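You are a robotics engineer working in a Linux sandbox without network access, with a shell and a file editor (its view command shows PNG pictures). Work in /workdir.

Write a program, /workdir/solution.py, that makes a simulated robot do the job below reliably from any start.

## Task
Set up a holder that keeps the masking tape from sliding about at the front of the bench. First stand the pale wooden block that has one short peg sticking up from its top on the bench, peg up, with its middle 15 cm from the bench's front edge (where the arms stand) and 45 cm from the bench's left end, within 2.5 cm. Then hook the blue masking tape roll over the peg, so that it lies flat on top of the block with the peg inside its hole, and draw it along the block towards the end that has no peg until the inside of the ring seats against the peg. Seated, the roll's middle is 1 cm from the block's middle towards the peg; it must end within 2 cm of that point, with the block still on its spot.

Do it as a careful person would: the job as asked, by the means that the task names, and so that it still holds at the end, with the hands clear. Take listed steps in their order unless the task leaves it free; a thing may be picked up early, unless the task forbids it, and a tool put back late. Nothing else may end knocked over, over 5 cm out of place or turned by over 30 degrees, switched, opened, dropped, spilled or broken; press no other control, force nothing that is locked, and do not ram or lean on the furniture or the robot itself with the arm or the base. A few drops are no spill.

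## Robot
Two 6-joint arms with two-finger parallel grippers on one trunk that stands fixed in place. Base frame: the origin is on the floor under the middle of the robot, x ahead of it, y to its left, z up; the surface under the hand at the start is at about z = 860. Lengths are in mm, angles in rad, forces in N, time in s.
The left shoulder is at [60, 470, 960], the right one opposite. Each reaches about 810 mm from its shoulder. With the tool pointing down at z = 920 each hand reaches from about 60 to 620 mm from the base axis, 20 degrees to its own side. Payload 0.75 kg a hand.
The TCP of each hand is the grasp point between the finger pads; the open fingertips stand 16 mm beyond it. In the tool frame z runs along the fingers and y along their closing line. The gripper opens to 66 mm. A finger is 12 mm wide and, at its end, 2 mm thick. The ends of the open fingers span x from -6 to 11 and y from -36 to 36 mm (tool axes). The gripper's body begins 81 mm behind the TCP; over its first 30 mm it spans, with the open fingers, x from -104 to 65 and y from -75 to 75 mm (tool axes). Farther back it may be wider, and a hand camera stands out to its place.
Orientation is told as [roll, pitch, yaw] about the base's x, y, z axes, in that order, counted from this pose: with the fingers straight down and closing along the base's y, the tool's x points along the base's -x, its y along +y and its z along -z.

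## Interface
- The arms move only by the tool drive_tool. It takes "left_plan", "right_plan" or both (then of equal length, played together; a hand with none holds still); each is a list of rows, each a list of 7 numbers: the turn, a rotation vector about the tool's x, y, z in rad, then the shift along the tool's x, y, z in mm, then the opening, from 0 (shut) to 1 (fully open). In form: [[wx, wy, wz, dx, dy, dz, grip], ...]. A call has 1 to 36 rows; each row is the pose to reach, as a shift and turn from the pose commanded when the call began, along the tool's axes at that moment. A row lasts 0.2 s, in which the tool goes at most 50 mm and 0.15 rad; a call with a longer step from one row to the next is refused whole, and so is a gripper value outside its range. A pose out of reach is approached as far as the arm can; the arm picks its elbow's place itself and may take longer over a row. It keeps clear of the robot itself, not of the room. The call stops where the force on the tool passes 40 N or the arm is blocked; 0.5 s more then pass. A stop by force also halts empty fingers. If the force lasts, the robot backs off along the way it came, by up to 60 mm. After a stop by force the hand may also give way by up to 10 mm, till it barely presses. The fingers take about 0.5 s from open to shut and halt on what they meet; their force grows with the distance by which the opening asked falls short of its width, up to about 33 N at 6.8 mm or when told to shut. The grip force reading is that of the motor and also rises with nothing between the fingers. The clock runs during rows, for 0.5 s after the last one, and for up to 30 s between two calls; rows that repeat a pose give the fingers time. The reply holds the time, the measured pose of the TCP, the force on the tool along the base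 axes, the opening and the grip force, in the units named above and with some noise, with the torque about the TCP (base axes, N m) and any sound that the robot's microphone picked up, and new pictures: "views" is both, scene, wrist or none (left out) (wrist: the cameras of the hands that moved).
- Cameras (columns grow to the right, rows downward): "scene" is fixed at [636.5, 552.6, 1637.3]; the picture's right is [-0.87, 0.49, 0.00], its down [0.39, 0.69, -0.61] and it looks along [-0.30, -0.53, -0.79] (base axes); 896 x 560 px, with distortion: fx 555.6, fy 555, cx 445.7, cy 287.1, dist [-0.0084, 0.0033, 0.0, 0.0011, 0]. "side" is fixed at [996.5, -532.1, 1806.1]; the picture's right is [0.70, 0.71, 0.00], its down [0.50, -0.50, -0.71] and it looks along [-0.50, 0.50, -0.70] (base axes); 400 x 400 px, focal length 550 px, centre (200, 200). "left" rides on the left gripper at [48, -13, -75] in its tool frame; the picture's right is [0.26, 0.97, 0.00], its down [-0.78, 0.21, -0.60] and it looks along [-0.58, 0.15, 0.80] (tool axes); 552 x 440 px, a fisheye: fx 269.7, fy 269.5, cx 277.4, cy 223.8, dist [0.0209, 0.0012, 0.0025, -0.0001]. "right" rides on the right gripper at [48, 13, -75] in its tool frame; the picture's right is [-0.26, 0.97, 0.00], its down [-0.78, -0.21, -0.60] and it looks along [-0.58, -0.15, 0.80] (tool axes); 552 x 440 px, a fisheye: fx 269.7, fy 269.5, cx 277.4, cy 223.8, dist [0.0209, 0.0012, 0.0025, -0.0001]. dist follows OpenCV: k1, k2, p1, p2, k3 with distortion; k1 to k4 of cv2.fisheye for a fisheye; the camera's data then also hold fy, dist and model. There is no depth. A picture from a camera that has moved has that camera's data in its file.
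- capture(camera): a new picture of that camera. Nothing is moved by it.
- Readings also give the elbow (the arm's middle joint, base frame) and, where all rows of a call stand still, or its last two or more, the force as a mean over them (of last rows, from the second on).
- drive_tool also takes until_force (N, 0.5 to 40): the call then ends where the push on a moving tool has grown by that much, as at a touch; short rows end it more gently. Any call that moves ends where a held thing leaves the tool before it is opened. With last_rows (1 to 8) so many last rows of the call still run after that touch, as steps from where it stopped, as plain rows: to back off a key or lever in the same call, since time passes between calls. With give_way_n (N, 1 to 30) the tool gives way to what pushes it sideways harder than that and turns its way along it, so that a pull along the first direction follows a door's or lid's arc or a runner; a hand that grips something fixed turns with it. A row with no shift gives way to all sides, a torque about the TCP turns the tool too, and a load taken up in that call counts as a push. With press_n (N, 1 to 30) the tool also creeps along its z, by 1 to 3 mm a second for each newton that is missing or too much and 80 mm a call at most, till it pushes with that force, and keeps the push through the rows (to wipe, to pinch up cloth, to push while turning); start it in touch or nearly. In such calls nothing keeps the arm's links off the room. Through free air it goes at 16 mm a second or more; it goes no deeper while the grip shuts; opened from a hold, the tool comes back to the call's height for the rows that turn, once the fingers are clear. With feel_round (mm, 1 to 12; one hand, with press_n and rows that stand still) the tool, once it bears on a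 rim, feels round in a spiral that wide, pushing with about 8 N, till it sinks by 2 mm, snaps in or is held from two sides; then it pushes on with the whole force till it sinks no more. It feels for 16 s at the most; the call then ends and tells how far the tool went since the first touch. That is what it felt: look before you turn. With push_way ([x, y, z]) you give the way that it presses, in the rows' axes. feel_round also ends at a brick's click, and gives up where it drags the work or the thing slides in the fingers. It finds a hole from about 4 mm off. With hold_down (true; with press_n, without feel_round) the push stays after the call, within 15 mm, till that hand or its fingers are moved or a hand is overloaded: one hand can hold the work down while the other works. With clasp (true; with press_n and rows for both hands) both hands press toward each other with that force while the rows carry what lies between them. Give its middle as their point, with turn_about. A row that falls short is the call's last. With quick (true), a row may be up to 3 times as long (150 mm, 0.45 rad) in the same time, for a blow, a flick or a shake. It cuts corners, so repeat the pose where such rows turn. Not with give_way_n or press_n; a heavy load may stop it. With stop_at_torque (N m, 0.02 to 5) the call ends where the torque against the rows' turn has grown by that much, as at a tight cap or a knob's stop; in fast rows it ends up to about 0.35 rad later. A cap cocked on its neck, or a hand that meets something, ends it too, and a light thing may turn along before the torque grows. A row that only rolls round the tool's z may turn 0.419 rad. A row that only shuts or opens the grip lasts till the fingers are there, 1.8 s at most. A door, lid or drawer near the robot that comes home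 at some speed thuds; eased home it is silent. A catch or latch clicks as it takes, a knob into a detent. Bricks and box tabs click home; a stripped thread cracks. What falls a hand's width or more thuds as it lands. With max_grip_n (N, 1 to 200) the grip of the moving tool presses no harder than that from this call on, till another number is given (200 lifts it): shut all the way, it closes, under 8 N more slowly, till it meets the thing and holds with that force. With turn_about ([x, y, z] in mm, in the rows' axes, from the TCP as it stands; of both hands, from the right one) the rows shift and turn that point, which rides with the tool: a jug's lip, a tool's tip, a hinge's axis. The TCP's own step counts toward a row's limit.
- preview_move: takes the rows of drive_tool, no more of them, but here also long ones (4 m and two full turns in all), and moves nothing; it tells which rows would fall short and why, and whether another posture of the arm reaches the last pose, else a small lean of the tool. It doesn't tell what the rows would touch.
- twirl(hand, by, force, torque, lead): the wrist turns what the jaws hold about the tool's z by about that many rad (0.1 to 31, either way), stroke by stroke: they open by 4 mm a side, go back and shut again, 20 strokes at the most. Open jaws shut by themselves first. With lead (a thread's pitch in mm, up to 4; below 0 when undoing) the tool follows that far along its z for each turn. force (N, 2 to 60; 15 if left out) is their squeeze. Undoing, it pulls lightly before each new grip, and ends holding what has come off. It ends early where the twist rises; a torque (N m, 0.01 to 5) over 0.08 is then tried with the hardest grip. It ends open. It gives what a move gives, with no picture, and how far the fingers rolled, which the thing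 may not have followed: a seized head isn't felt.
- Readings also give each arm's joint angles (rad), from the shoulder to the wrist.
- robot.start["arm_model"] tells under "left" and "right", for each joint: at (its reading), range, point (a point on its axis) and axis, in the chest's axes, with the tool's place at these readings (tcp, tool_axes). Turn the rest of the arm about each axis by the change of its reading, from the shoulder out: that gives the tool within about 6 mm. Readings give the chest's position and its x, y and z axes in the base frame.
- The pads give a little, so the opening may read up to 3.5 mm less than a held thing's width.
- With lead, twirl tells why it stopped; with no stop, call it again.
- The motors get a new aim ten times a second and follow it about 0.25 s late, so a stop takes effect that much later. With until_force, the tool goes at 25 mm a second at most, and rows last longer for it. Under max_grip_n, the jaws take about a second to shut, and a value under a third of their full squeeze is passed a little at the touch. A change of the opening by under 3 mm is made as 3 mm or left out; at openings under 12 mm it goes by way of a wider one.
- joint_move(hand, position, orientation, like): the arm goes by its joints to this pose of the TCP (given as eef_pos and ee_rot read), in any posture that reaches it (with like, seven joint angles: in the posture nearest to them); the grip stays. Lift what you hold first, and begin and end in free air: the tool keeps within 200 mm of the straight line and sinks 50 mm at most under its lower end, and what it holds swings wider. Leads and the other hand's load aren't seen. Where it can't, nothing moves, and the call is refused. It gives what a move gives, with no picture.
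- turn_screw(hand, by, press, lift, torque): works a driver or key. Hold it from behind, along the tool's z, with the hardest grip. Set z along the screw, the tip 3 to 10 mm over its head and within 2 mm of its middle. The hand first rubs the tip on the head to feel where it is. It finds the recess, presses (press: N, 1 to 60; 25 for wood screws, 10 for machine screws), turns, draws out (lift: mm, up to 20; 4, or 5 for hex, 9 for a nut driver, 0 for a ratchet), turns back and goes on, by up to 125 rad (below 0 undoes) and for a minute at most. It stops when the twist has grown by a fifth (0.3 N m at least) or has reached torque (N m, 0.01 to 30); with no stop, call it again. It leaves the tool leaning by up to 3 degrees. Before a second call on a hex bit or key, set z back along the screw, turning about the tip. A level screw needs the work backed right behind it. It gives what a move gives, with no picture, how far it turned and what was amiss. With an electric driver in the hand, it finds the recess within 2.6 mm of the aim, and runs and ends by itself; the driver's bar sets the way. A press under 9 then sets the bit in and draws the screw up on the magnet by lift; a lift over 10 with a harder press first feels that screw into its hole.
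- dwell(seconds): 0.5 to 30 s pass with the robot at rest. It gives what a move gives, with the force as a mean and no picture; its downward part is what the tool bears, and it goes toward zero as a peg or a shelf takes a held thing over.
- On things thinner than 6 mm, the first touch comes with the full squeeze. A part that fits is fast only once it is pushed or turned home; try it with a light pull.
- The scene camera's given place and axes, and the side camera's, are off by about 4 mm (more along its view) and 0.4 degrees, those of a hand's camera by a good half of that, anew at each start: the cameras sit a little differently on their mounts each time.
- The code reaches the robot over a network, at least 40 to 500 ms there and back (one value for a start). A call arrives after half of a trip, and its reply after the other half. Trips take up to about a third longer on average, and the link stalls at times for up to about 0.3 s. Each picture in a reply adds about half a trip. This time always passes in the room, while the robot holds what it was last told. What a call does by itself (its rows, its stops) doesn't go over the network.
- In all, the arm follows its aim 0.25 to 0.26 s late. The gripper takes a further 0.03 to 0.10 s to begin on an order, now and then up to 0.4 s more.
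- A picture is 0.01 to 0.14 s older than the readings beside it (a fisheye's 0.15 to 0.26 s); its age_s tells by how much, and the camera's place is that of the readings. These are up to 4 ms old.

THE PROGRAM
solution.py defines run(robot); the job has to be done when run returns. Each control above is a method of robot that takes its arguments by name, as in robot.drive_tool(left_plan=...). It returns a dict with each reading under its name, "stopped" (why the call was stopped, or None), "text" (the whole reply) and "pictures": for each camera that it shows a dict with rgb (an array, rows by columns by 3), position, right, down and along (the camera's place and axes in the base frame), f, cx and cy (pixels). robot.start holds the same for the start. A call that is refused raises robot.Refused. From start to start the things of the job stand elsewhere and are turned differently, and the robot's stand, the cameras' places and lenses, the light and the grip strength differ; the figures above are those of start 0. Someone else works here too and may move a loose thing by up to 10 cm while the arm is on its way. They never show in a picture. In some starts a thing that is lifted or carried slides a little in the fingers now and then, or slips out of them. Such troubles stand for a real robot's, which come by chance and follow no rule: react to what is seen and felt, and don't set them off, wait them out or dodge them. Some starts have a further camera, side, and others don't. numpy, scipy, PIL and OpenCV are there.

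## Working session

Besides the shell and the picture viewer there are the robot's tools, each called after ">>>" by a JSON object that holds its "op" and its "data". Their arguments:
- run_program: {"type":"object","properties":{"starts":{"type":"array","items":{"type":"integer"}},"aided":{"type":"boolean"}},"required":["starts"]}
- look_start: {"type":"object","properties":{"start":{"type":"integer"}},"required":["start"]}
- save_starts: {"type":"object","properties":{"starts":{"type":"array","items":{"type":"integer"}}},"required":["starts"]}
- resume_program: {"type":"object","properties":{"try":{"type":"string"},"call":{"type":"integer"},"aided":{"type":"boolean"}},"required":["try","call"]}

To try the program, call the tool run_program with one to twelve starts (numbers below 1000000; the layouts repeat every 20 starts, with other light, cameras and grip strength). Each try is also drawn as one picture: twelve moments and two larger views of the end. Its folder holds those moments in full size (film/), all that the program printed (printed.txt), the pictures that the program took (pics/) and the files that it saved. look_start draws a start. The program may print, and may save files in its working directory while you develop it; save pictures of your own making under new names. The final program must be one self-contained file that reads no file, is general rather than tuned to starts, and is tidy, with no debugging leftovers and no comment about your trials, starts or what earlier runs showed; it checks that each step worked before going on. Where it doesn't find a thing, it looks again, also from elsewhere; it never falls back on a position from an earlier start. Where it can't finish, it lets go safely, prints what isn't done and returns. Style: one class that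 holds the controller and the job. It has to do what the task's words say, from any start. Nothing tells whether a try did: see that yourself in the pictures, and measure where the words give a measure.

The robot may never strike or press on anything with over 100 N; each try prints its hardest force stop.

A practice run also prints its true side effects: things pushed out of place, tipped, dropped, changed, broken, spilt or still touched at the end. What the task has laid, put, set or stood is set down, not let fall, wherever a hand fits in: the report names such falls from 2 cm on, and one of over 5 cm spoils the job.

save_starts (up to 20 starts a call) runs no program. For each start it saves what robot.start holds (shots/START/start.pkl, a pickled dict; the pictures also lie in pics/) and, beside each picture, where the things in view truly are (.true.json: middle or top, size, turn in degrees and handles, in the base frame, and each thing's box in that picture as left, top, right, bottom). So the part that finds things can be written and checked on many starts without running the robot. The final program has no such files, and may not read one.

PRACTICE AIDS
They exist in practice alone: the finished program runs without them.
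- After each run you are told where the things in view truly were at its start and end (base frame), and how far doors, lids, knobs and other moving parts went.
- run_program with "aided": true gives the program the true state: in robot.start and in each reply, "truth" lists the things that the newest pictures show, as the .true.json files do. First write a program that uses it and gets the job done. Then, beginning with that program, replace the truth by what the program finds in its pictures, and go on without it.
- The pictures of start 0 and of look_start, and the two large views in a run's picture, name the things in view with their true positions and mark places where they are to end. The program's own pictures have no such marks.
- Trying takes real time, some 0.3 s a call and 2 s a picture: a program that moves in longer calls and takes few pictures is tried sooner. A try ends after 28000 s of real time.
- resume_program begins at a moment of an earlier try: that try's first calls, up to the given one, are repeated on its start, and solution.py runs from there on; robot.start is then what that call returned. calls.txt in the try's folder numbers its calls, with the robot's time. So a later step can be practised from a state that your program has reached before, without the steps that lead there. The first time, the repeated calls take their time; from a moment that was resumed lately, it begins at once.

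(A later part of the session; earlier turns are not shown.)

```bash
cd /workdir; cat dev/job.py; cat dev/shim.py; cat dev/common.py dev/draw.py dev/pics.py
```

```text
DOWN = np.diag([-1.0, 1.0, -1.0])
FULL_GAP, TIP_LENGTH = 66.0, 16.0
WALL_RADIUS = (ROLL_RADIUS + HOLE_RADIUS) / 2
SEAT = HOLE_RADIUS - PEG_RADIUS
PARKED = {"left": np.array([270.0, 400.0, 1080.0]), "right": np.array([270.0, -400.0, 1080.0])}


def wrap(angle):
    return (angle + np.pi) % (2 * np.pi) - np.pi


def tool_axes(yaw, tilt=0.0):
    return turn(UP * yaw) @ turn([0, tilt, 0]) @ DOWN


def lean_of(state):
    return turn([state[4], state[5], 0])


def flat(vector):
    return float(np.hypot(vector[0], vector[1]))


class Job:
    def __init__(self, robot):
        self.robot = robot
        self.reading = dict(robot.start)
        self.aim = {hand: self.axes(hand) for hand in PARKED}
        self.gap = dict.fromkeys(PARKED, FULL_GAP)

    def tcp(self, hand):
        return np.array(self.reading[hand + "_eef_pos"])

    def axes(self, hand):
        return Rotation.from_euler("xyz", self.reading[hand + "_ee_rot"]).as_matrix() @ DOWN

    def shift(self, hand, offset, spin=(0, 0, 0), step=30.0, rest=0):
        offset, spin = self.aim[hand].T @ offset, self.aim[hand].T @ spin
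        count = int(min(max(np.linalg.norm(offset) / step, np.linalg.norm(spin) / 0.12) + 1, 36 - rest))
        shares = [*np.arange(1, count + 1) / count, *[1.0] * rest]
        rows = [[*(spin * s).tolist(), *(offset * s).tolist(), self.gap[hand] / FULL_GAP] for s in shares]
        reply = self.robot.drive_tool(**{hand + "_plan": rows})
        self.reading.update(reply)
        self.aim[hand] = self.axes(hand) if reply["stopped"] else self.aim[hand] @ turn(spin)
        if reply["stopped"]:
            print("STOPPED", reply["stopped"])
        return not reply["stopped"]

    def move(self, hand, position, axes, within=2.0, step=30.0, tries=8):
        for _ in range(tries):
            offset = position - self.tcp(hand)
            spin = Rotation.from_matrix(axes @ self.axes(hand).T).as_rotvec()
            if np.linalg.norm(offset) < within and np.linalg.norm(spin) < 0.01 * within:
                break
            if not self.shift(hand, offset, spin, step):
                return False
        return True

    def grip(self, hand, gap):
        self.gap[hand] = gap
        self.shift(hand, np.zeros(3), rest=2)
        return self.reading[hand + "_finger_gap"]

    def lower(self, hand, position, axes):
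        """Go straight down to position in shrinking steps; False if something is in the way."""
        stalled = 0.0
        while (height := self.tcp(hand)[2] - position[2]) > 1.0:
            drop = min(height, max(0.5 * height, 6.0), 20.0)
            target = position + UP * (height - drop)
            spin = Rotation.from_matrix(axes @ self.axes(hand).T).as_rotvec()
            if not self.shift(hand, target - self.tcp(hand), spin, 10.0):
                return False
            sunk = height - (self.tcp(hand)[2] - position[2])
            stalled = stalled + drop - sunk if sunk < 0.5 * drop else 0.0
            if stalled > 28:
                return False
        return True

    def set_down(self, hand, position, axes):
        self.lower(hand, position + UP * 4, axes)
        stalled = 0.0
        while stalled < 7 and self.tcp(hand)[2] > position[2] - 10:
            before = self.tcp(hand)[2]
            self.shift(hand, -3 * UP)
            sunk = before - self.tcp(hand)[2]
            stalled = stalled + 3 - sunk if sunk < 1.5 else 0.0
            print("   set_down", np.round(self.tcp(hand) - position, 1), round(stalled, 1))
        self.shift(hand, UP * stalled)

    def rise(self, hand, height):
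        return self.move(hand, self.tcp(hand) + UP * height, self.axes(hand), 5.0, 15.0)

    def park(self, hand):
        self.move(hand, np.array([*self.tcp(hand)[:2], max(1000.0, self.tcp(hand)[2])]), self.axes(hand), 15.0)
        self.move(hand, PARKED[hand], tool_axes(-0.8 if hand == 'left' else 0.8), 20.0, 45.0)

    def stretch(self, hand, position, axes):
        points = np.array(self.robot.start["arm_model"][hand]["point"])
        tcp = self.robot.start["arm_model"][hand]["tcp"]
        wrist = position - axes[:, 2] * np.linalg.norm(tcp - points[5])
        return (np.linalg.norm(wrist - self.reading["chest position"] - points[1])
                / (np.linalg.norm(points[3] - points[1]) + np.linalg.norm(points[5] - points[3])))

    def least_tilt(self, hand, poses):
        for tilt in np.radians(np.arange(15, 31, 5)):
            if all(self.stretch(hand, position, tool_axes(yaw, tilt)) < 0.97 for position, yaw in poses):
                return tilt
        return None

    def view(self, camera):
        view = study(self.robot.capture(camera=camera)["pictures"][camera])
        if camera in PARKED:
            view = without_fingers(view, self.tcp(camera), self.axes(camera), self.reading[camera + "_finger_gap"])
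        return view

    def see(self, hand, thing, guess, radius, view=None):
        view = view or self.view(hand)
        tcp = self.tcp(hand)
        back = lean_of(guess).T
        level = dict(view, position=tcp + back @ (view["position"] - tcp),
                     **{key: back @ view[key] for key in ("right", "down", "along")})
        if thing == "block":
            score, foot, yaw = search_block(level, guess[:3], radius)
            edges, slack = block_edges, [25, 25, 8, 0.2, 0.07, 0.07]
        else:
            (score, foot), yaw = search_roll(level, guess[:3], radius), 0.0
            edges, slack = roll_edges, [25, 25, 8, 1e-4, 0.07, 0.07]
        state, visible, matched = fit_shape(view, edges, [*foot[:2], guess[2], yaw, *guess[4:]], slack, tcp)
        print(f"  see {thing} {score:.2f} {visible:.2f} {matched:.2f}", np.round(state[:3], 1), np.round(np.degrees(state[3:]), 1))
        self.robot.mark(thing, state, tcp)
        return state if matched > 0.7 and visible > 0.25 else None

    def line_up(self, hand, thing, state, grip_pose, gap):
        height, first = 120.0, None
        self.gap[hand] = gap
        for _ in range(8):
            position, axes = grip_pose(state)
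            self.move(hand, position + UP * height, axes, 8.0 if height > 100 else 3.0)
            seen = self.see(hand, thing, state, 140)
            if seen is None:
                return None, None
            moved = flat(seen - state)
            state = seen
            first = seen if first is None else first
            if height < 100 and moved < 4:
                return state, first
            if height < 100 and moved > 20:
                self.rise(hand, 50)
            height = 120.0 if moved > 20 else 58.0
        return None, None

    def survey(self):
        view = self.view("scene")
        score, foot, yaw = search_block(view, [420, 0], 420)
        block, _, m = fit_shape(view, block_edges, [*foot, yaw, 0, 0], [20, 20, .01, .2, 1e-4, 1e-4], foot, (4, 3, 2, 2))
        score2, foot = search_roll(view, np.array([420, 100, BENCH_Z]), 450)
        roll, _, m2 = fit_shape(view, roll_edges, [*foot, 0, 0, 0], [20, 20, .01, 1e-4, 1e-4, 1e-4], foot, (4, 3, 2, 2))
        print("survey", round(score, 2), round(m, 2), np.round(block[:2]), round(np.degrees(block[3])), round(score2, 2), round(m2, 2), np.round(roll[:2]))
        return view, block, roll

    def move_block(self, block, spot, spot_yaw):
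        best = None
        for hand, forward in (("right", 0.0), ("left", np.pi)):
            for share in np.linspace(1, 0.2, 17):
                end = block[:3] + share * (spot - block[:3])
                end_yaw = block[3] + share * wrap(spot_yaw - block[3])
                tilt = self.least_tilt(hand, [(block[:3] + UP * 90, block[3] + forward), (end + UP * 70, end_yaw + forward)])
                if tilt is not None:
                    if best is None or (share, -tilt) > best[0]:
                        best = ((share, -tilt), hand, forward, tilt, end, end_yaw)
                    break
        _, hand, forward, tilt, end, end_yaw = best
        print("move_block", hand, best[0], np.round(end))

        def grip_pose(state):
            return state[:3] + UP * 29, lean_of(state) @ tool_axes(state[3] + forward, tilt)

        state, first = self.line_up(hand, "block", block, grip_pose, FULL_GAP)
        if state is None:
            return self.park(hand)
        position, axes = grip_pose(state)
        print("lower", self.lower(hand, position, axes), np.round(self.tcp(hand) - position, 1))
        self.view(hand)
        print("gap", self.grip(hand, 0.0))
        gripped = self.tcp(hand) - position
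        self.rise(hand, 35)
        self.view(hand)
        target = state.copy()
        target[:2] = first[:2] + end[:2] - block[:2]
        target[3] = first[3] + end_yaw - block[3]
        position, axes = grip_pose(target)
        position = position + UP * gripped[2]
        self.move(hand, position + UP * 35, axes, 5.0, 20.0)
        self.view(hand)
        self.set_down(hand, position, axes)
        self.view(hand)
        self.grip(hand, FULL_GAP)
        self.view(hand)
        self.rise(hand, 70)
        self.view(hand)
        self.park(hand)

    def hook_roll(self, block, roll):
        hand = "left"
        yaw = block[3] - np.pi / 2
        side = heading(yaw - np.pi / 2)
        pick_yaw = np.radians(-150)
        pick_side = heading(pick_yaw - np.pi / 2)
        over = block[:3] - side * 28 + side * WALL_RADIUS
        tilt = self.least_tilt(hand, [(roll[:3] + pick_side * WALL_RADIUS + UP * 85, pick_yaw), (over + UP * 95, yaw)])
        tilt = np.radians(30) if tilt is None else tilt
        print("hook tilt", np.degrees(tilt))

        def grip_pose(state):
            return state[:3] + pick_side * WALL_RADIUS + UP * 23, lean_of(state) @ tool_axes(pick_yaw, tilt)

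        state, first = self.line_up(hand, "roll", roll, grip_pose, 46.0)
        if state is None:
            return self.park(hand)
        position, axes = grip_pose(state)
        print("lower", self.lower(hand, position, axes), np.round(self.tcp(hand) - position, 1))
        self.see(hand, "roll", state, 20)
        print("gap", self.grip(hand, 0.0))
        self.see(hand, "roll", state, 20)
        foot_in_hand = lambda: self.tcp(hand) + self.axes(hand)[:, 1] * WALL_RADIUS - UP * 23
        self.rise(hand, 35)
        self.see(hand, "roll", np.r_[foot_in_hand(), state[3:]], 20)
        block = np.r_[block[:3] + first[:3] - roll[:3], block[3], state[4:]]
        self.rise(hand, 42)
        axes = lean_of(state) @ tool_axes(yaw, tilt)
        self.move(hand, np.r_[over[:2] + (first - roll)[:2], self.tcp(hand)[2]], axes, 4.0, 20.0)

        def both(block, foot):
            view = self.view(hand)
            ring = self.see(hand, "roll", np.r_[foot, 0, state[4:]], 20, view)
            tcp = self.tcp(hand)
            foot = tcp + lean_of(ring) @ (ring[:3] - tcp)
            seen = self.see(hand, "block", block, 30, without_roll(view, foot, lean_of(ring)))
            block = block if seen is None else seen
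            foot = tcp + lean_of(block).T @ (foot - tcp)
            print("  ring on block", np.round((foot - block[:3]) @ turn(UP * block[3]), 1), np.round(np.degrees(ring[4:] - block[4:]), 1))
            return block, foot

        for height in (72.0, 66.0):
            block, foot = both(block, foot_in_hand())
            goal = block[:3] + heading(block[3]) * 28 + UP * height
            self.move(hand, self.tcp(hand) + goal - foot, axes, 2.5)
        block, foot = both(block, foot_in_hand())
        goal = block[:3] + heading(block[3]) * 28 + UP * BLOCK_HEIGHT
        self.set_down(hand, self.tcp(hand) + goal - foot, axes)
        block, foot = both(block, foot_in_hand())
        self.grip(hand, 28.0)
        block, foot = both(block, foot)
        position = np.r_[self.tcp(hand)[:2], block[2] + BLOCK_HEIGHT + 28]
        self.move(hand, position, axes, 1.5, tries=12)
        for _ in range(8):
            position = position - heading(block[3]) * 4.0
            self.move(hand, position, axes, 1.5, tries=3)
            print("  draw", np.round(self.tcp(hand) - position, 1))
            block, foot = both(block, np.r_[foot_in_hand()[:2], block[2] + BLOCK_HEIGHT])
        self.move(hand, position + heading(block[3]) * 5, axes, 2.0, tries=3)
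        self.grip(hand, 40.0)
        self.rise(hand, 50)
        both(block, foot)
        self.park(hand)

    def run(self):
        for hand in PARKED:
            self.park(hand)
        view, block, roll = self.survey()
        front = find_bench_edge(view, np.array([300, 50, BENCH_Z]), np.pi + np.radians(np.arange(-10, 10.1, .5)), 300, 200)
        n = heading(front[1])
        m = heading(front[1] - np.pi / 2)
        left = find_bench_edge(view, front[0] - n * 200 + m * 450, [front[1] - np.pi / 2], 190, 300)
        if left is None:
            side = self.view("side")
            _, foot = search_roll(side, roll[:3], 50)
            left = find_bench_edge(side, front[0] - n * 200 + m * 450, [front[1] - np.pi / 2], 190, 300)
            left = (left[0] + roll[:3] - foot, left[1])
        spot = n * (front[0] @ n - 150) + m * (left[0] @ m - 450) + UP * BENCH_Z
        print("spot", spot)
        for _ in range(3):
            if flat(block[:3] - spot) < 9:
                break
            self.move_block(block, spot, front[1] + np.pi / 2)
            view, block, roll = self.survey()
        if flat(block[:3] - spot) < 20:
            self.hook_roll(block, roll)
        self.survey()
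        self.view("side")


def run(robot):
    Job(robot).run()


import pickle as _pickle
class _Log:
    def __init__(s, robot):
        s._r = robot; s.start = robot.start; s.Refused = robot.Refused; s.log = [("start", {}, robot.start)]
    def mark(s, *a):
        s.log.append(("mark", a, {}))
    def __getattr__(s, name):
        def call(**k):
            rep = getattr(s._r, name)(**k)
            s.log.append((name, k, rep))
            if name == "capture":
                T = {t["name"]: t for t in rep.get("truth") or []}
                n = sum(1 for e in s.log if e[0] not in ("start", "mark"))
                print("  #", n, k["camera"], *[f'{w.split()[-1]} {T[w]["centre"]} y{T[w].get("yaw")} t{T[w].get("tilt")}' for w in ("dowelled rail", "masking tape") if w in T])
            return rep
        return call
_run = run
def run(robot):
    r = _Log(robot)
    try:
        _run(r)
    finally:
        _pickle.dump(r.log, open("log.pkl", "wb"))
import pickle, json, numpy as np, cv2
def load(i):
    s=pickle.load(open(f'/workdir/shots/{i}/start.pkl','rb'))
    seen={}
    for c in s['pictures']:
        for t in json.load(open(f'/workdir/shots/{i}/pics/000_{c}.true.json'))['things']:
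            seen[t['name']]=t
    return s,seen
def project(p,X):
    X=np.asarray(X,float)-p['position']
    R=np.array([p['right'],p['down'],p['along']])
    c=X@R.T
    d=p.get('dist'); fy=p.get('fy',p['f'])
    if p.get('model')=='fisheye':
        r=np.hypot(c[...,0],c[...,1])+1e-9; th=np.arctan2(r,c[...,2])
        td=th*(1+d[0]*th**2+d[1]*th**4+d[2]*th**6+d[3]*th**8)
        x,y=c[...,0]*td/r,c[...,1]*td/r
    else:
        x,y=c[...,0]/c[...,2],c[...,1]/c[...,2]
        if d is not None:
            r2=x*x+y*y; k=1+d[0]*r2+d[1]*r2*r2+d[4]*r2**3
            x,y=x*k+2*d[2]*x*y+d[3]*(r2+2*x*x), y*k+d[2]*(r2+2*y*y)+2*d[3]*x*y
    return np.stack([p['f']*x+p['cx'],fy*y+p['cy']],-1)
def ortho(p,z,x0,x1,y0,y1,res):
    xs=np.arange(x1,x0,-res); ys=np.arange(y1,y0,-res)
    X,Y=np.meshgrid(xs,ys,indexing='ij')
    uv=project(p,np.stack([X,Y,np.full_like(X,z)],-1)).astype(np.float32)
    return cv2.remap(p['rgb'],uv[...,0],uv[...,1],cv2.INTER_CUBIC)
import numpy as np, cv2
def overlay(V,view,edges_of,state,pivot,im=None,k=1,col=(255,0,0)):
    if im is None: im=cv2.resize(view['rgb'],None,fx=k,fy=k,interpolation=cv2.INTER_CUBIC)
    spin,lean=V.turn(V.UP*state[3]),V.turn([state[4],state[5],0])
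    pose=lambda p:(p@spin.T+state[:3]-pivot)@lean.T+pivot
    fr=pose(np.vstack([np.zeros(3),np.eye(3)]))
    for e in edges_of((fr[1:]-fr[0])@(view['position']-fr[0])):
        for u in V.project(view,pose(e[0])):
            cv2.circle(im,tuple(int(round(((a+.5)*k-.5)*8)) for a in u),8,col,-1,cv2.LINE_AA,3)
    return im
def sheet(ims,n,path):
    ims=list(ims)
    while len(ims)%n: ims.append(ims[0]*0)
    cv2.imwrite(path,np.vstack([np.hstack(ims[k:k+n]) for k in range(0,len(ims),n)])[:,:,::-1])
import sys,pickle,cv2,numpy as np; sys.path.insert(0,'/workdir/dev')
import vision as V
from draw import *
L=pickle.load(open(f'/workdir/runs/{sys.argv[1]}/log.pkl','rb'))
want=[int(a) for a in sys.argv[2:]]
ims={};n=0
for name,k,r in L:
    if name not in('start','mark'): n+=1
    if name=='capture':
        p=r['pictures'][k['camera']]; cur=n; view=p; ims[n]=p['rgb'].copy()
        cv2.putText(ims[n],f'{n}',(5,22),0,.7,(255,255,0),2)
    if name=='mark':
        thing,state,pivot=k[:3]
        overlay(V,view,V.block_edges if thing=='block' else V.roll_edges,state,pivot,ims[cur],col=(255,0,0) if thing=='block' else (0,255,0))
sel=[cv2.resize(ims[i],(442,352),interpolation=cv2.INTER_AREA) for i in (want or ims)]
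sheet(sel,4,'/tmp/a.png')
```

View /workdir/start0/pics/000_scene.png

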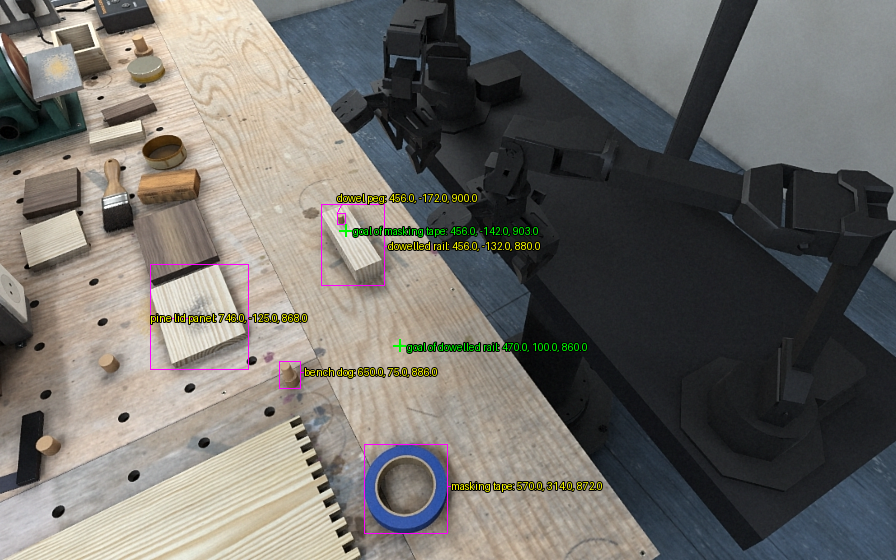

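```bash
cd /workdir; cat shots/0/pics/000_scene.true.json | head -80; ls runs/004_start1; cat runs/004_start1/printed.txt; cat dev/t1.py dev/t3.py
```

```text
{"time_s": 0.0, "things": [{"name": "dowelled rail", "centre": [456.0, -132.0, 880.0], "size": [160.0, 50.0, 40.0], "yaw": -90.0, "tilt": 0, "foot_top_z": [860.0, 900.0], "box": [321, 204, 384, 285]}, {"name": "front of the bench", "top": [450.0, -450.0, 860.0], "size": [1700.0, 230.0], "yaw": -90.0}, {"name": "masking tape", "centre": [570.0, 314.0, 872.0], "size": [112.0, 112.0, 25.0], "yaw": -14.0, "tilt": 0, "foot_top_z": [860.0, 885.0], "box": [364, 444, 447, 533]}, {"name": "dowel peg", "centre": [456.0, -172.0, 900.0], "moves": "slides", "axis": [0.0, 0.0, -1.0], "now": 0.0, "shut_open": [0.0, 18.0], "box": [337, 213, 345, 224]}, {"name": "bench dog", "centre": [650.0, 75.0, 886.0], "size": [23.0, 23.0, 52.0], "yaw": -90.0, "tilt": 180, "foot_top_z": [860.0, 912.0], "box": [279, 361, 300, 388]}, {"name": "pine lid panel", "centre": [746.0, -125.0, 868.0], "size": [170.0, 120.0, 16.0], "yaw": -90.0, "tilt": 0, "foot_top_z": [860.0, 876.0], "box": [150, 264, 248, 369]}]}calls.txt
film
film.png
log.pkl
pics
printed.txt
solution.py
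  # 3 scene rail [354.0, -218.0, 880.0] y-90.0 t0 tape [436.0, 247.0, 872.0] y-89.0 t0
survey 1.0 0.97 [ 358. -211.] -90 0.78 1.0 [443. 258.]
spot [425.03320159  61.52360816 860.        ]
move_block right (np.float64(1.0), np.float64(-0.5235987755982988)) [425.  62. 860.]
  # 6 right rail [354.0, -218.0, 880.0] y-90.0 t0 tape [436.0, 247.0, 872.0] y-89.0 t0
  see block 0.97 1.00 1.00 [ 350.  -220.5  857.1] [-92.9   2.3   4.7]
  # 8 right rail [354.0, -218.0, 880.0] y-90.0 t0 tape [436.0, 247.0, 872.0] y-89.0 t0
  see block 0.81 1.00 0.85 [ 355.  -219.6  858.6] [-93.6   2.9   6.1]
  # 11 right rail [354.0, -218.0, 880.0] y-90.0 t0 tape [436.0, 247.0, 872.0] y-89.0 t0
  see block 0.83 1.00 0.87 [ 355.7 -218.5  861.1] [-93.3   3.    6.6]
lower True [ 0.  -0.6 -0.5]
  # 17 right rail [354.0, -218.0, 880.0] y-90.0 t0 tape [436.0, 247.0, 872.0] y-89.0 t0
gap 49.5
  # 21 right rail [351.0, -219.0, 914.0] y-90.0 t1 tape [436.0, 247.0, 872.0] y-89.0 t0
  # 24 right rail [411.0, 63.0, 919.0] y-91.0 t3 tape [436.0, 247.0, 872.0] y-89.0 t0
   set_down [ 0.2 -0.3  0.3] 0.0
   set_down [ 0.5  0.2 -0.7] 2.0
   set_down [ 0.6  0.6 -3.3] 0.0
   set_down [ 0.9  1.1 -4.9] 0.0
   set_down [ 1.1  1.5 -4.9] 3.0
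   set_down [ 1.4  2.2 -5. ] 5.9
   set_down [ 2.   2.9 -5.2] 8.7
  # 37 right rail [412.0, 65.0, 880.0] y-91.0 t0 tape [436.0, 247.0, 872.0] y-89.0 t0
  # 39 right rail [412.0, 65.0, 880.0] y-91.0 t0 tape [436.0, 247.0, 872.0] y-89.0 t0
  # 42 right rail [412.0, 65.0, 880.0] y-91.0 t0 tape [436.0, 247.0, 872.0] y-89.0 t0
  # 45 scene rail [412.0, 65.0, 880.0] y-91.0 t0 tape [436.0, 247.0, 872.0] y-89.0 t0
survey 1.0 0.99 [418.  74.] -91 0.78 1.0 [443. 258.]
move_block left (np.float64(1.0), np.float64(-0.2617993877991494)) [425.  62. 860.]
  # 47 left rail [412.0, 65.0, 880.0] y-91.0 t0 tape [436.0, 247.0, 872.0] y-89.0 t0
  see block 0.97 1.00 1.00 [411.4  58.5 855.6] [-92.2   0.1  -2.7]
  # 50 left rail [412.0, 65.0, 880.0] y-91.0 t0 tape [436.0, 247.0, 872.0] y-89.0 t0
  see block 1.00 1.00 1.00 [408.6  59.  855.2] [-92.9   0.3  -3.6]
lower True [-1.2 -0.1 -0.1]
  # 56 left rail [412.0, 65.0, 880.0] y-91.0 t0 tape [436.0, 247.0, 872.0] y-89.0 t0
gap 49.5
  # 61 left rail [411.0, 63.0, 918.0] y-91.0 t0 tape [436.0, 247.0, 872.0] y-89.0 t0
  # 64 left rail [421.0, 52.0, 914.0] y-89.0 t0 tape [436.0, 247.0, 872.0] y-89.0 t0
   set_down [ 0.7 -0.8  0.7] 0.0
   set_down [ 0.8 -0.7 -0.1] 2.2
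   set_down [ 1.  -0.9 -0.2] 5.1
   set_down [ 1.3 -1.7 -0.4] 7.9
  # 74 left rail [422.0, 50.0, 880.0] y-90.0 t0 tape [436.0, 247.0, 872.0] y-89.0 t0
  # 76 left rail [422.0, 50.0, 880.0] y-90.0 t0 tape [436.0, 247.0, 872.0] y-89.0 t0
  # 79 left rail [422.0, 50.0, 880.0] y-90.0 t0 tape [436.0, 247.0, 872.0] y-89.0 t0
  # 82 scene rail [422.0, 50.0, 880.0] y-90.0 t0 tape [436.0, 247.0, 872.0] y-89.0 t0
survey 1.0 0.97 [427.  59.] -90 0.78 1.0 [443. 258.]
hook tilt 14.999999999999998
  # 85 left rail [422.0, 50.0, 880.0] y-90.0 t0 tape [436.0, 247.0, 872.0] y-89.0 t0
  see roll 0.70 0.80 0.96 [432.9 243.7 856.4] [-0.  -0.9 -2.4]
  # 88 left rail [422.0, 50.0, 880.0] y-90.0 t0 tape [436.0, 247.0, 872.0] y-89.0 t0
  see roll 0.69 0.77 0.94 [430.8 238.  858.8] [-0.   0.2 -2.8]
  # 91 left rail [422.0, 50.0, 880.0] y-90.0 t0 tape [436.0, 247.0, 872.0] y-89.0 t0
  see roll 0.71 0.78 0.94 [431.6 237.4 859.3] [ 0.  -0.  -2.7]
lower True [-0.3  0.5  0.6]
  # 97 left rail [422.0, 50.0, 880.0] y-90.0 t0 tape [436.0, 247.0, 872.0] y-89.0 t0
  see roll 0.60 0.70 0.95 [430.6 235.8 859.3] [-0.   0.4 -2.7]
gap 18.0
  # 99 left rail [422.0, 50.0, 880.0] y-90.0 t0 tape [438.0, 252.0, 873.0] y-85.0 t0
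  see roll 0.57 0.48 0.97 [433.8 239.7 859.2] [-0.   0.2 -2.4]
  # 102 left rail [422.0, 50.0, 880.0] y-90.0 t0 tape [437.0, 252.0, 909.0] y-85.0 t1
  see roll 0.57 0.48 1.00 [432.5 240.7 895.4] [-0.   0.1 -3.1]
  # 106 left rail [422.0, 50.0, 880.0] y-90.0 t0 tape [429.0, 27.0, 943.0] y-116.0 t5
  see roll 0.39 0.51 1.00 [420.   16.5 928.3] [-0.  -0.1 -8. ]
  see block 0.47 0.56 0.65 [416.   41.1 857.3] [-92.4  -0.1  -3.5]
  ring on block [29.1  5.2 72.3] [-0.1 -5.3]
  # 111 left rail [422.0, 50.0, 880.0] y-90.0 t0 tape [422.0, 28.0, 941.0] y-115.0 t5
  see roll 0.41 0.52 1.00 [413.3  17.5 926.4] [-0.  -0.1 -8.1]
  see block 0.48 0.51 0.66 [415.   39.3 858.7] [-92.5   0.9  -3.8]
  ring on block [28.  -1.4 70.4] [-0.1 -5.3]
  # 116 left rail [422.0, 50.0, 880.0] y-90.0 t0 tape [424.0, 28.0, 938.0] y-115.0 t5
  see roll 0.40 0.51 1.00 [414.3  17.8 923.3] [-0.  -0.3 -8.3]
  see block 0.48 0.48 0.65 [415.5  40.8 857.7] [-92.6  -0.   -3.2]
  ring on block [27.8 -0.2 67.5] [-0.3 -5.6]
   set_down [ 0.4 -0.1  4.4] 2.7
   set_down [ 0.8 -0.7  3.7] 5.0
   set_down [ 1.1 -0.8  3.3] 7.6
  # 126 left rail [422.0, 50.0, 880.0] y-90.0 t0 tape [424.0, 29.0, 913.0] y-115.0 t2
  see roll 0.41 0.48 1.00 [416.1  18.4 899.4] [-0.  -0.1 -4.6]
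  see block 0.57 0.38 0.91 [415.4  40.2 859.2] [-92.7   0.   -2.9]
  ring on block [21.8  2.7 40.4] [-0.2 -1.7]
  # 128 left rail [422.0, 50.0, 880.0] y-90.0 t0 tape [424.0, 29.0, 912.0] y-115.0 t0
  see roll 0.57 0.55 1.00 [416.8  18.1 898.7] [-0.   0.2 -3.2]
  see block 0.58 0.36 0.94 [415.3  40.4 858.9] [-92.8  -0.6  -3.4]
  ring on block [21.8  2.4 39.2] [0.8 0.2]
  draw [-0.5  0.  -2.1]
  # 132 left rail [422.0, 50.0, 880.0] y-90.0 t0 tape [424.0, 30.0, 912.0] y-116.0 t0
  see roll 0.57 0.54 1.00 [415.9  19.4 898.6] [-0.   0.2 -3.3]
  see block 0.53 0.32 0.93 [414.7  40.6 858.8] [-92.8  -0.6  -3.5]
  ring on block [20.7  2.1 39.1] [0.8 0.2]
  draw [-0.2 -0.1  1.4]
  # 134 left rail [422.0, 50.0, 880.0] y-90.0 t0 tape [424.0, 33.0, 912.0] y-116.0 t0
  see roll 0.58 0.57 1.00 [416.8  22.4 899. ] [-0.   0.  -3.4]
  see block 0.56 0.33 0.93 [415.6  40.8 859.4] [-92.8  -0.6  -3. ]
  ring on block [17.9  2.3 39.1] [ 0.6 -0.4]
  draw [0.9 0.8 0.1]
  # 137 left rail [422.0, 50.0, 880.0] y-90.0 t0 tape [425.0, 38.0, 912.0] y-116.0 t0
  see roll 0.57 0.58 0.99 [417.1  27.1 898.6] [-0.   0.2 -3.3]
  see block 0.50 0.31 0.94 [414.5  40.5 858.9] [-92.9  -0.3  -2.9]
  ring on block [13.1  3.5 39.3] [ 0.5 -0.4]
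  draw [-0.4  0.  -0.6]
  # 139 left rail [422.0, 50.0, 880.0] y-90.0 t0 tape [425.0, 41.0, 912.0] y-116.0 t0
  see roll 0.56 0.58 0.99 [417.   30.1 898.8] [-0.   0.2 -3.3]
  see block 0.50 0.30 0.93 [414.6  40.5 859. ] [-92.8  -0.3  -3. ]
  ring on block [10.1  3.  39.4] [ 0.5 -0.3]
  draw [-1.1 -1.   0.2]
  # 142 left rail [422.0, 52.0, 880.0] y-90.0 t0 tape [424.0, 44.0, 912.0] y-115.0 t0
  see roll 0.57 0.58 0.99 [416.3  33.2 899.1] [-0.   0.2 -3.3]
  see block 0.50 0.29 0.90 [414.6  41.4 859.5] [-93.   -0.1  -2.8]
  ring on block [ 8.   2.4 39.4] [ 0.3 -0.5]
  draw [0.4 2.1 0.4]
  # 146 left rail [423.0, 59.0, 880.0] y-90.0 t0 tape [426.0, 51.0, 912.0] y-116.0 t0
  see roll 0.56 0.58 0.99 [417.7  40.2 899. ] [-0.   0.1 -3.3]
  see block 0.48 0.30 0.92 [415.7  48.4 859.4] [-92.9  -0.2  -2.9]
  ring on block [ 8.   2.6 39.3] [ 0.3 -0.4]
  draw [-0.3 -0.4  0. ]
  # 149 left rail [423.0, 60.0, 880.0] y-90.0 t0 tape [425.0, 52.0, 912.0] y-116.0 t0
  see roll 0.56 0.59 0.96 [417.2  41.5 899. ] [-0.   0.2 -3.3]
  see block 0.47 0.29 0.91 [415.6  49.7 859.2] [-92.9  -0.1  -2.9]
  ring on block [ 7.9  2.2 39.4] [ 0.4 -0.3]
  draw [-1.1 -0.2  0. ]
  # 151 left rail [423.0, 64.0, 880.0] y-90.0 t0 tape [425.0, 56.0, 912.0] y-116.0 t0
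  see roll 0.56 0.58 0.99 [416.7  45.8 899. ] [-0.   0.2 -3.3]
  see block 0.48 0.30 0.89 [415.6  53.8 859.2] [-92.8  -0.3  -3.1]
  ring on block [ 7.8  1.6 39.4] [ 0.5 -0.2]
  # 158 left rail [423.0, 64.0, 880.0] y-90.0 t0 tape [425.0, 57.0, 912.0] y-116.0 t0
  see roll 0.68 0.75 1.00 [418.3  46.8 899.3] [-0.   0.1 -3.1]
  see block 0.58 0.37 0.94 [416.6  55.1 859.9] [-92.4  -0.2  -3.5]
  ring on block [ 7.8  1.4 39.1] [0.3 0.5]
  # 161 scene rail [423.0, 64.0, 880.0] y-90.0 t0 tape [425.0, 57.0, 912.0] y-116.0 t0
survey 0.68 0.4 [658. 101.] -103 0.66 0.64 [399. 107.]
  # 162 side rail [423.0, 64.0, 880.0] y-90.0 t0 tape [425.0, 57.0, 912.0] y-116.0 t0
import sys,time; sys.path.insert(0,'dev')
from common import *
import vision as V
np.set_printoptions(precision=1,suppress=True,linewidth=200)
for i in range(20):
    s,t=load(i); out=f'{i:2d}'
    for c in ('scene','side'):
        t0=time.time()
        v=V.study(s['pictures'][c])
        sc,p,yaw=V.search_block(v,[420,0],420)
        st,vis,m=V.fit_shape(v,V.block_edges,[*p,yaw,0,0],[20,20,.01,.2,1e-4,1e-4],p,(4,3,2,2))
        sr,pr=V.search_roll(v,np.array([420,100,860.]),450)
        s2,vis2,m2=V.fit_shape(v,V.roll_edges,[*pr,0,0,0],[20,20,.01,1e-4,1e-4,1e-4],pr,(4,3,2,2))
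        out+=f" | B {sc:.2f} {vis:.2f} {m:.2f} {(st[:2]-t['dowelled rail']['centre'][:2])} {np.degrees(st[3]):.1f} R {sr:.2f} {vis2:.2f} {m2:.2f} {s2[:2]-t['masking tape']['centre'][:2]}"
    print(out,round(time.time()-t0,1))
import sys,time; sys.path.insert(0,'dev')
from common import *
import vision as V
np.set_printoptions(precision=1,suppress=True,linewidth=200)
for i in range(20):
    s,t=load(i); out=f'{i:2d}'
    d=np.array(t['bench dog']['centre']); goal=np.array([d[0]-180,d[1]+25])
    for c in ('scene','side'):
        v=V.study(s['pictures'][c])
        sc,p,yaw=V.search_block(v,t['dowelled rail']['centre'],40)
        st,vis,m=V.fit_shape(v,V.block_edges,[*p,yaw,0,0],[20,20,.01,.2,1e-4,1e-4],p,(4,3,2,2))
        off=st[:2]-t['dowelled rail']['centre'][:2]
        f=V.find_bench_edge(v,np.array([300,50,860.]),np.pi+np.radians(np.arange(-10,10.1,.5)),300,200)
        if f is None: out+=' | no front'; continue
        l=V.find_bench_edge(v,f[0]-V.heading(f[1])*200+V.heading(f[1]-np.pi/2)*450,[f[1]-np.pi/2],190,300)
        out+=f" | front yaw {np.degrees(f[1])-180:5.1f}"
        if l is None: out+=' no left                  '; continue
        n,m=V.heading(f[1]),V.heading(l[1])
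        spot=n*(f[0]@n-150)+m*(l[0]@m-450)
        out+=f" spot err {spot[:2]-goal} rel. block {spot[:2]-goal-off}"
    print(out)
```

>>> {"op": "save_starts", "data": {"starts": [20,21,22,23,24,25,26,27,28,29,30,31,32,33,34,35,36,37,38,39]}}

```text
shots/20: start.pkl, pics/000_scene.true.json, pics/000_right.true.json, pics/000_left.true.json, pics/000_side.true.json
shots/21: start.pkl, pics/000_scene.true.json, pics/000_right.true.json, pics/000_left.true.json, pics/000_side.true.json
shots/22: start.pkl, pics/000_scene.true.json, pics/000_right.true.json, pics/000_left.true.json, pics/000_side.true.json
shots/23: start.pkl, pics/000_scene.true.json, pics/000_right.true.json, pics/000_left.true.json, pics/000_side.true.json
shots/24: start.pkl, pics/000_scene.true.json, pics/000_right.true.json, pics/000_left.true.json, pics/000_side.true.json
shots/25: start.pkl, pics/000_scene.true.json, pics/000_right.true.json, pics/000_left.true.json, pics/000_side.true.json
shots/26: start.pkl, pics/000_scene.true.json, pics/000_right.true.json, pics/000_left.true.json, pics/000_side.true.json
shots/27: start.pkl, pics/000_scene.true.json, pics/000_right.true.json, pics/000_left.true.json, pics/000_side.true.json
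shots/28: start.pkl, pics/000_scene.true.json, pics/000_right.true.json, pics/000_left.true.json, pics/000_side.true.json
shots/29: start.pkl, pics/000_scene.true.json, pics/000_right.true.json, pics/000_left.true.json, pics/000_side.true.json
shots/30: start.pkl, pics/000_scene.true.json, pics/000_right.true.json, pics/000_left.true.json, pics/000_side.true.json
shots/31: start.pkl, pics/000_scene.true.json, pics/000_right.true.json, pics/000_left.true.json, pics/000_side.true.json
shots/32: start.pkl, pics/000_scene.true.json, pics/000_right.true.json, pics/000_left.true.json, pics/000_side.true.json
shots/33: start.pkl, pics/000_scene.true.json, pics/000_right.true.json, pics/000_left.true.json, pics/000_side.true.json
shots/34: start.pkl, pics/000_scene.true.json, pics/000_right.true.json, pics/000_left.true.json, pics/000_side.true.json
shots/35: start.pkl, pics/000_scene.true.json, pics/000_right.true.json, pics/000_left.true.json, pics/000_side.true.json
shots/36: start.pkl, pics/000_scene.true.json, pics/000_right.true.json, pics/000_left.true.json, pics/000_side.true.json
shots/37: start.pkl, pics/000_scene.true.json, pics/000_right.true.json, pics/000_left.true.json, pics/000_side.true.json
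shots/38: start.pkl, pics/000_scene.true.json, pics/000_right.true.json, pics/000_left.true.json, pics/000_side.true.json
shots/39: start.pkl, pics/000_scene.true.json, pics/000_right.true.json, pics/000_left.true.json, pics/000_side.true.json
```

>>> {"op": "save_starts", "data": {"starts": [40,41,42,43,44,45,46,47,48,49,50,51,52,53,54,55,56,57,58,59]}}

```text
shots/40: start.pkl, pics/000_scene.true.json, pics/000_right.true.json, pics/000_left.true.json, pics/000_side.true.json
shots/41: start.pkl, pics/000_scene.true.json, pics/000_right.true.json, pics/000_left.true.json, pics/000_side.true.json
shots/42: start.pkl, pics/000_scene.true.json, pics/000_right.true.json, pics/000_left.true.json, pics/000_side.true.json
shots/43: start.pkl, pics/000_scene.true.json, pics/000_right.true.json, pics/000_left.true.json, pics/000_side.true.json
shots/44: start.pkl, pics/000_scene.true.json, pics/000_right.true.json, pics/000_left.true.json, pics/000_side.true.json
shots/45: start.pkl, pics/000_scene.true.json, pics/000_right.true.json, pics/000_left.true.json, pics/000_side.true.json
shots/46: start.pkl, pics/000_scene.true.json, pics/000_right.true.json, pics/000_left.true.json, pics/000_side.true.json
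shots/47: start.pkl, pics/000_scene.true.json, pics/000_right.true.json, pics/000_left.true.json, pics/000_side.true.json
shots/48: start.pkl, pics/000_scene.true.json, pics/000_right.true.json, pics/000_left.true.json, pics/000_side.true.json
shots/49: start.pkl, pics/000_scene.true.json, pics/000_right.true.json, pics/000_left.true.json, pics/000_side.true.json
shots/50: start.pkl, pics/000_scene.true.json, pics/000_right.true.json, pics/000_left.true.json, pics/000_side.true.json
shots/51: start.pkl, pics/000_scene.true.json, pics/000_right.true.json, pics/000_left.true.json, pics/000_side.true.json
shots/52: start.pkl, pics/000_scene.true.json, pics/000_right.true.json, pics/000_left.true.json, pics/000_side.true.json
shots/53: start.pkl, pics/000_scene.true.json, pics/000_right.true.json, pics/000_left.true.json, pics/000_side.true.json
shots/54: start.pkl, pics/000_scene.true.json, pics/000_right.true.json, pics/000_left.true.json, pics/000_side.true.json
shots/55: start.pkl, pics/000_scene.true.json, pics/000_right.true.json, pics/000_left.true.json, pics/000_side.true.json
shots/56: start.pkl, pics/000_scene.true.json, pics/000_right.true.json, pics/000_left.true.json, pics/000_side.true.json
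shots/57: start.pkl, pics/000_scene.true.json, pics/000_right.true.json, pics/000_left.true.json, pics/000_side.true.json
shots/58: start.pkl, pics/000_scene.true.json, pics/000_right.true.json, pics/000_left.true.json, pics/000_side.true.json
shots/59: start.pkl, pics/000_scene.true.json, pics/000_right.true.json, pics/000_left.true.json, pics/000_side.true.json
```

```bash
cd /workdir; nproc; sed -i 's/for i in range(20):/for i in range(int(sys.argv[1]),int(sys.argv[2])):/' dev/t1.py dev/t3.py; (python dev/t1.py 20 60 > /tmp/t1.txt 2>&1 &) ; python dev/t3.py 20 60 > /tmp/t3.txt 2>&1; sleep 20; cat /tmp/t1.txt /tmp/t3.txt
```

```text
2
20 | front yaw   0.4 spot err [ 3.  -2.9] rel. block [-0.7 -2.3] | front yaw  -0.1 no left                  
21 | front yaw   0.2 no left                   | front yaw   0.1 spot err [-8.3  8.9] rel. block [-1.5  3.9]
22 | front yaw   0.0 spot err [2.4 1.9] rel. block [-0.5  3.6] | front yaw   0.1 spot err [ 0.4 -4.8] rel. block [-0.2 -3.2]
23 | front yaw  -0.2 spot err [-5.4 -4.7] rel. block [ 1.1 -4.3] | front yaw  -0.1 spot err [-4.6  2. ] rel. block [-1.4  0.7]
24 | front yaw   0.1 no left                   | front yaw   0.3 spot err [-8.8 -2.3] rel. block [-2.5  1.1]
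25 | front yaw   0.6 no left                   | front yaw  -0.2 no left                  
26 | front yaw  -0.5 no left                   | front yaw   0.0 spot err [-4.1 -4. ] rel. block [-2.1  0.5]
27 | front yaw  -0.4 spot err [  0.7 -16.4] rel. block [  0.9 -12.9] | front yaw   0.2 no left                  
28 | front yaw   0.0 spot err [-5.2 -5.2] rel. block [-0.4 -2. ] | front yaw   0.0 no left                  
29 | front yaw   0.1 spot err [-0.1 -1.6] rel. block [-0.1  4.3] | front yaw  -0.2 spot err [-3.7 -6.1] rel. block [ 0.4 -0.7]
30 | front yaw   0.4 spot err [-3.6  2.7] rel. block [-2.1 -5.4] | front yaw   0.3 no left                  
31 | front yaw  -0.4 no left                   | front yaw   0.4 spot err [-6.7  6.8] rel. block [-3.1  3.7]
32 | front yaw   0.1 spot err [2.6 2.3] rel. block [-0.5  2.6] | front yaw  -1.3 spot err [ 0.1 -4.8] rel. block [-4.7 -3.2]
33 | front yaw   0.1 no left                   | front yaw  -0.0 spot err [-4.3  4.2] rel. block [-1.4  2.4]
34 | front yaw  -0.3 spot err [-5.  -3.7] rel. block [ 0.7 -0.1] | front yaw  -0.2 spot err [-2.7 -3.7] rel. block [ 0.1 -1.8]
35 | front yaw  -0.1 no left                   | front yaw   0.1 spot err [-3.7  0.1] rel. block [-1.4  2.7]
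Traceback (most recent call last):
  File "/workdir/dev/t3.py", line 7, in <module>
    d=np.array(t['bench dog']['centre']); goal=np.array([d[0]-180,d[1]+25])
               ~^^^^^^^^^^^^^
KeyError: 'bench dog'
```

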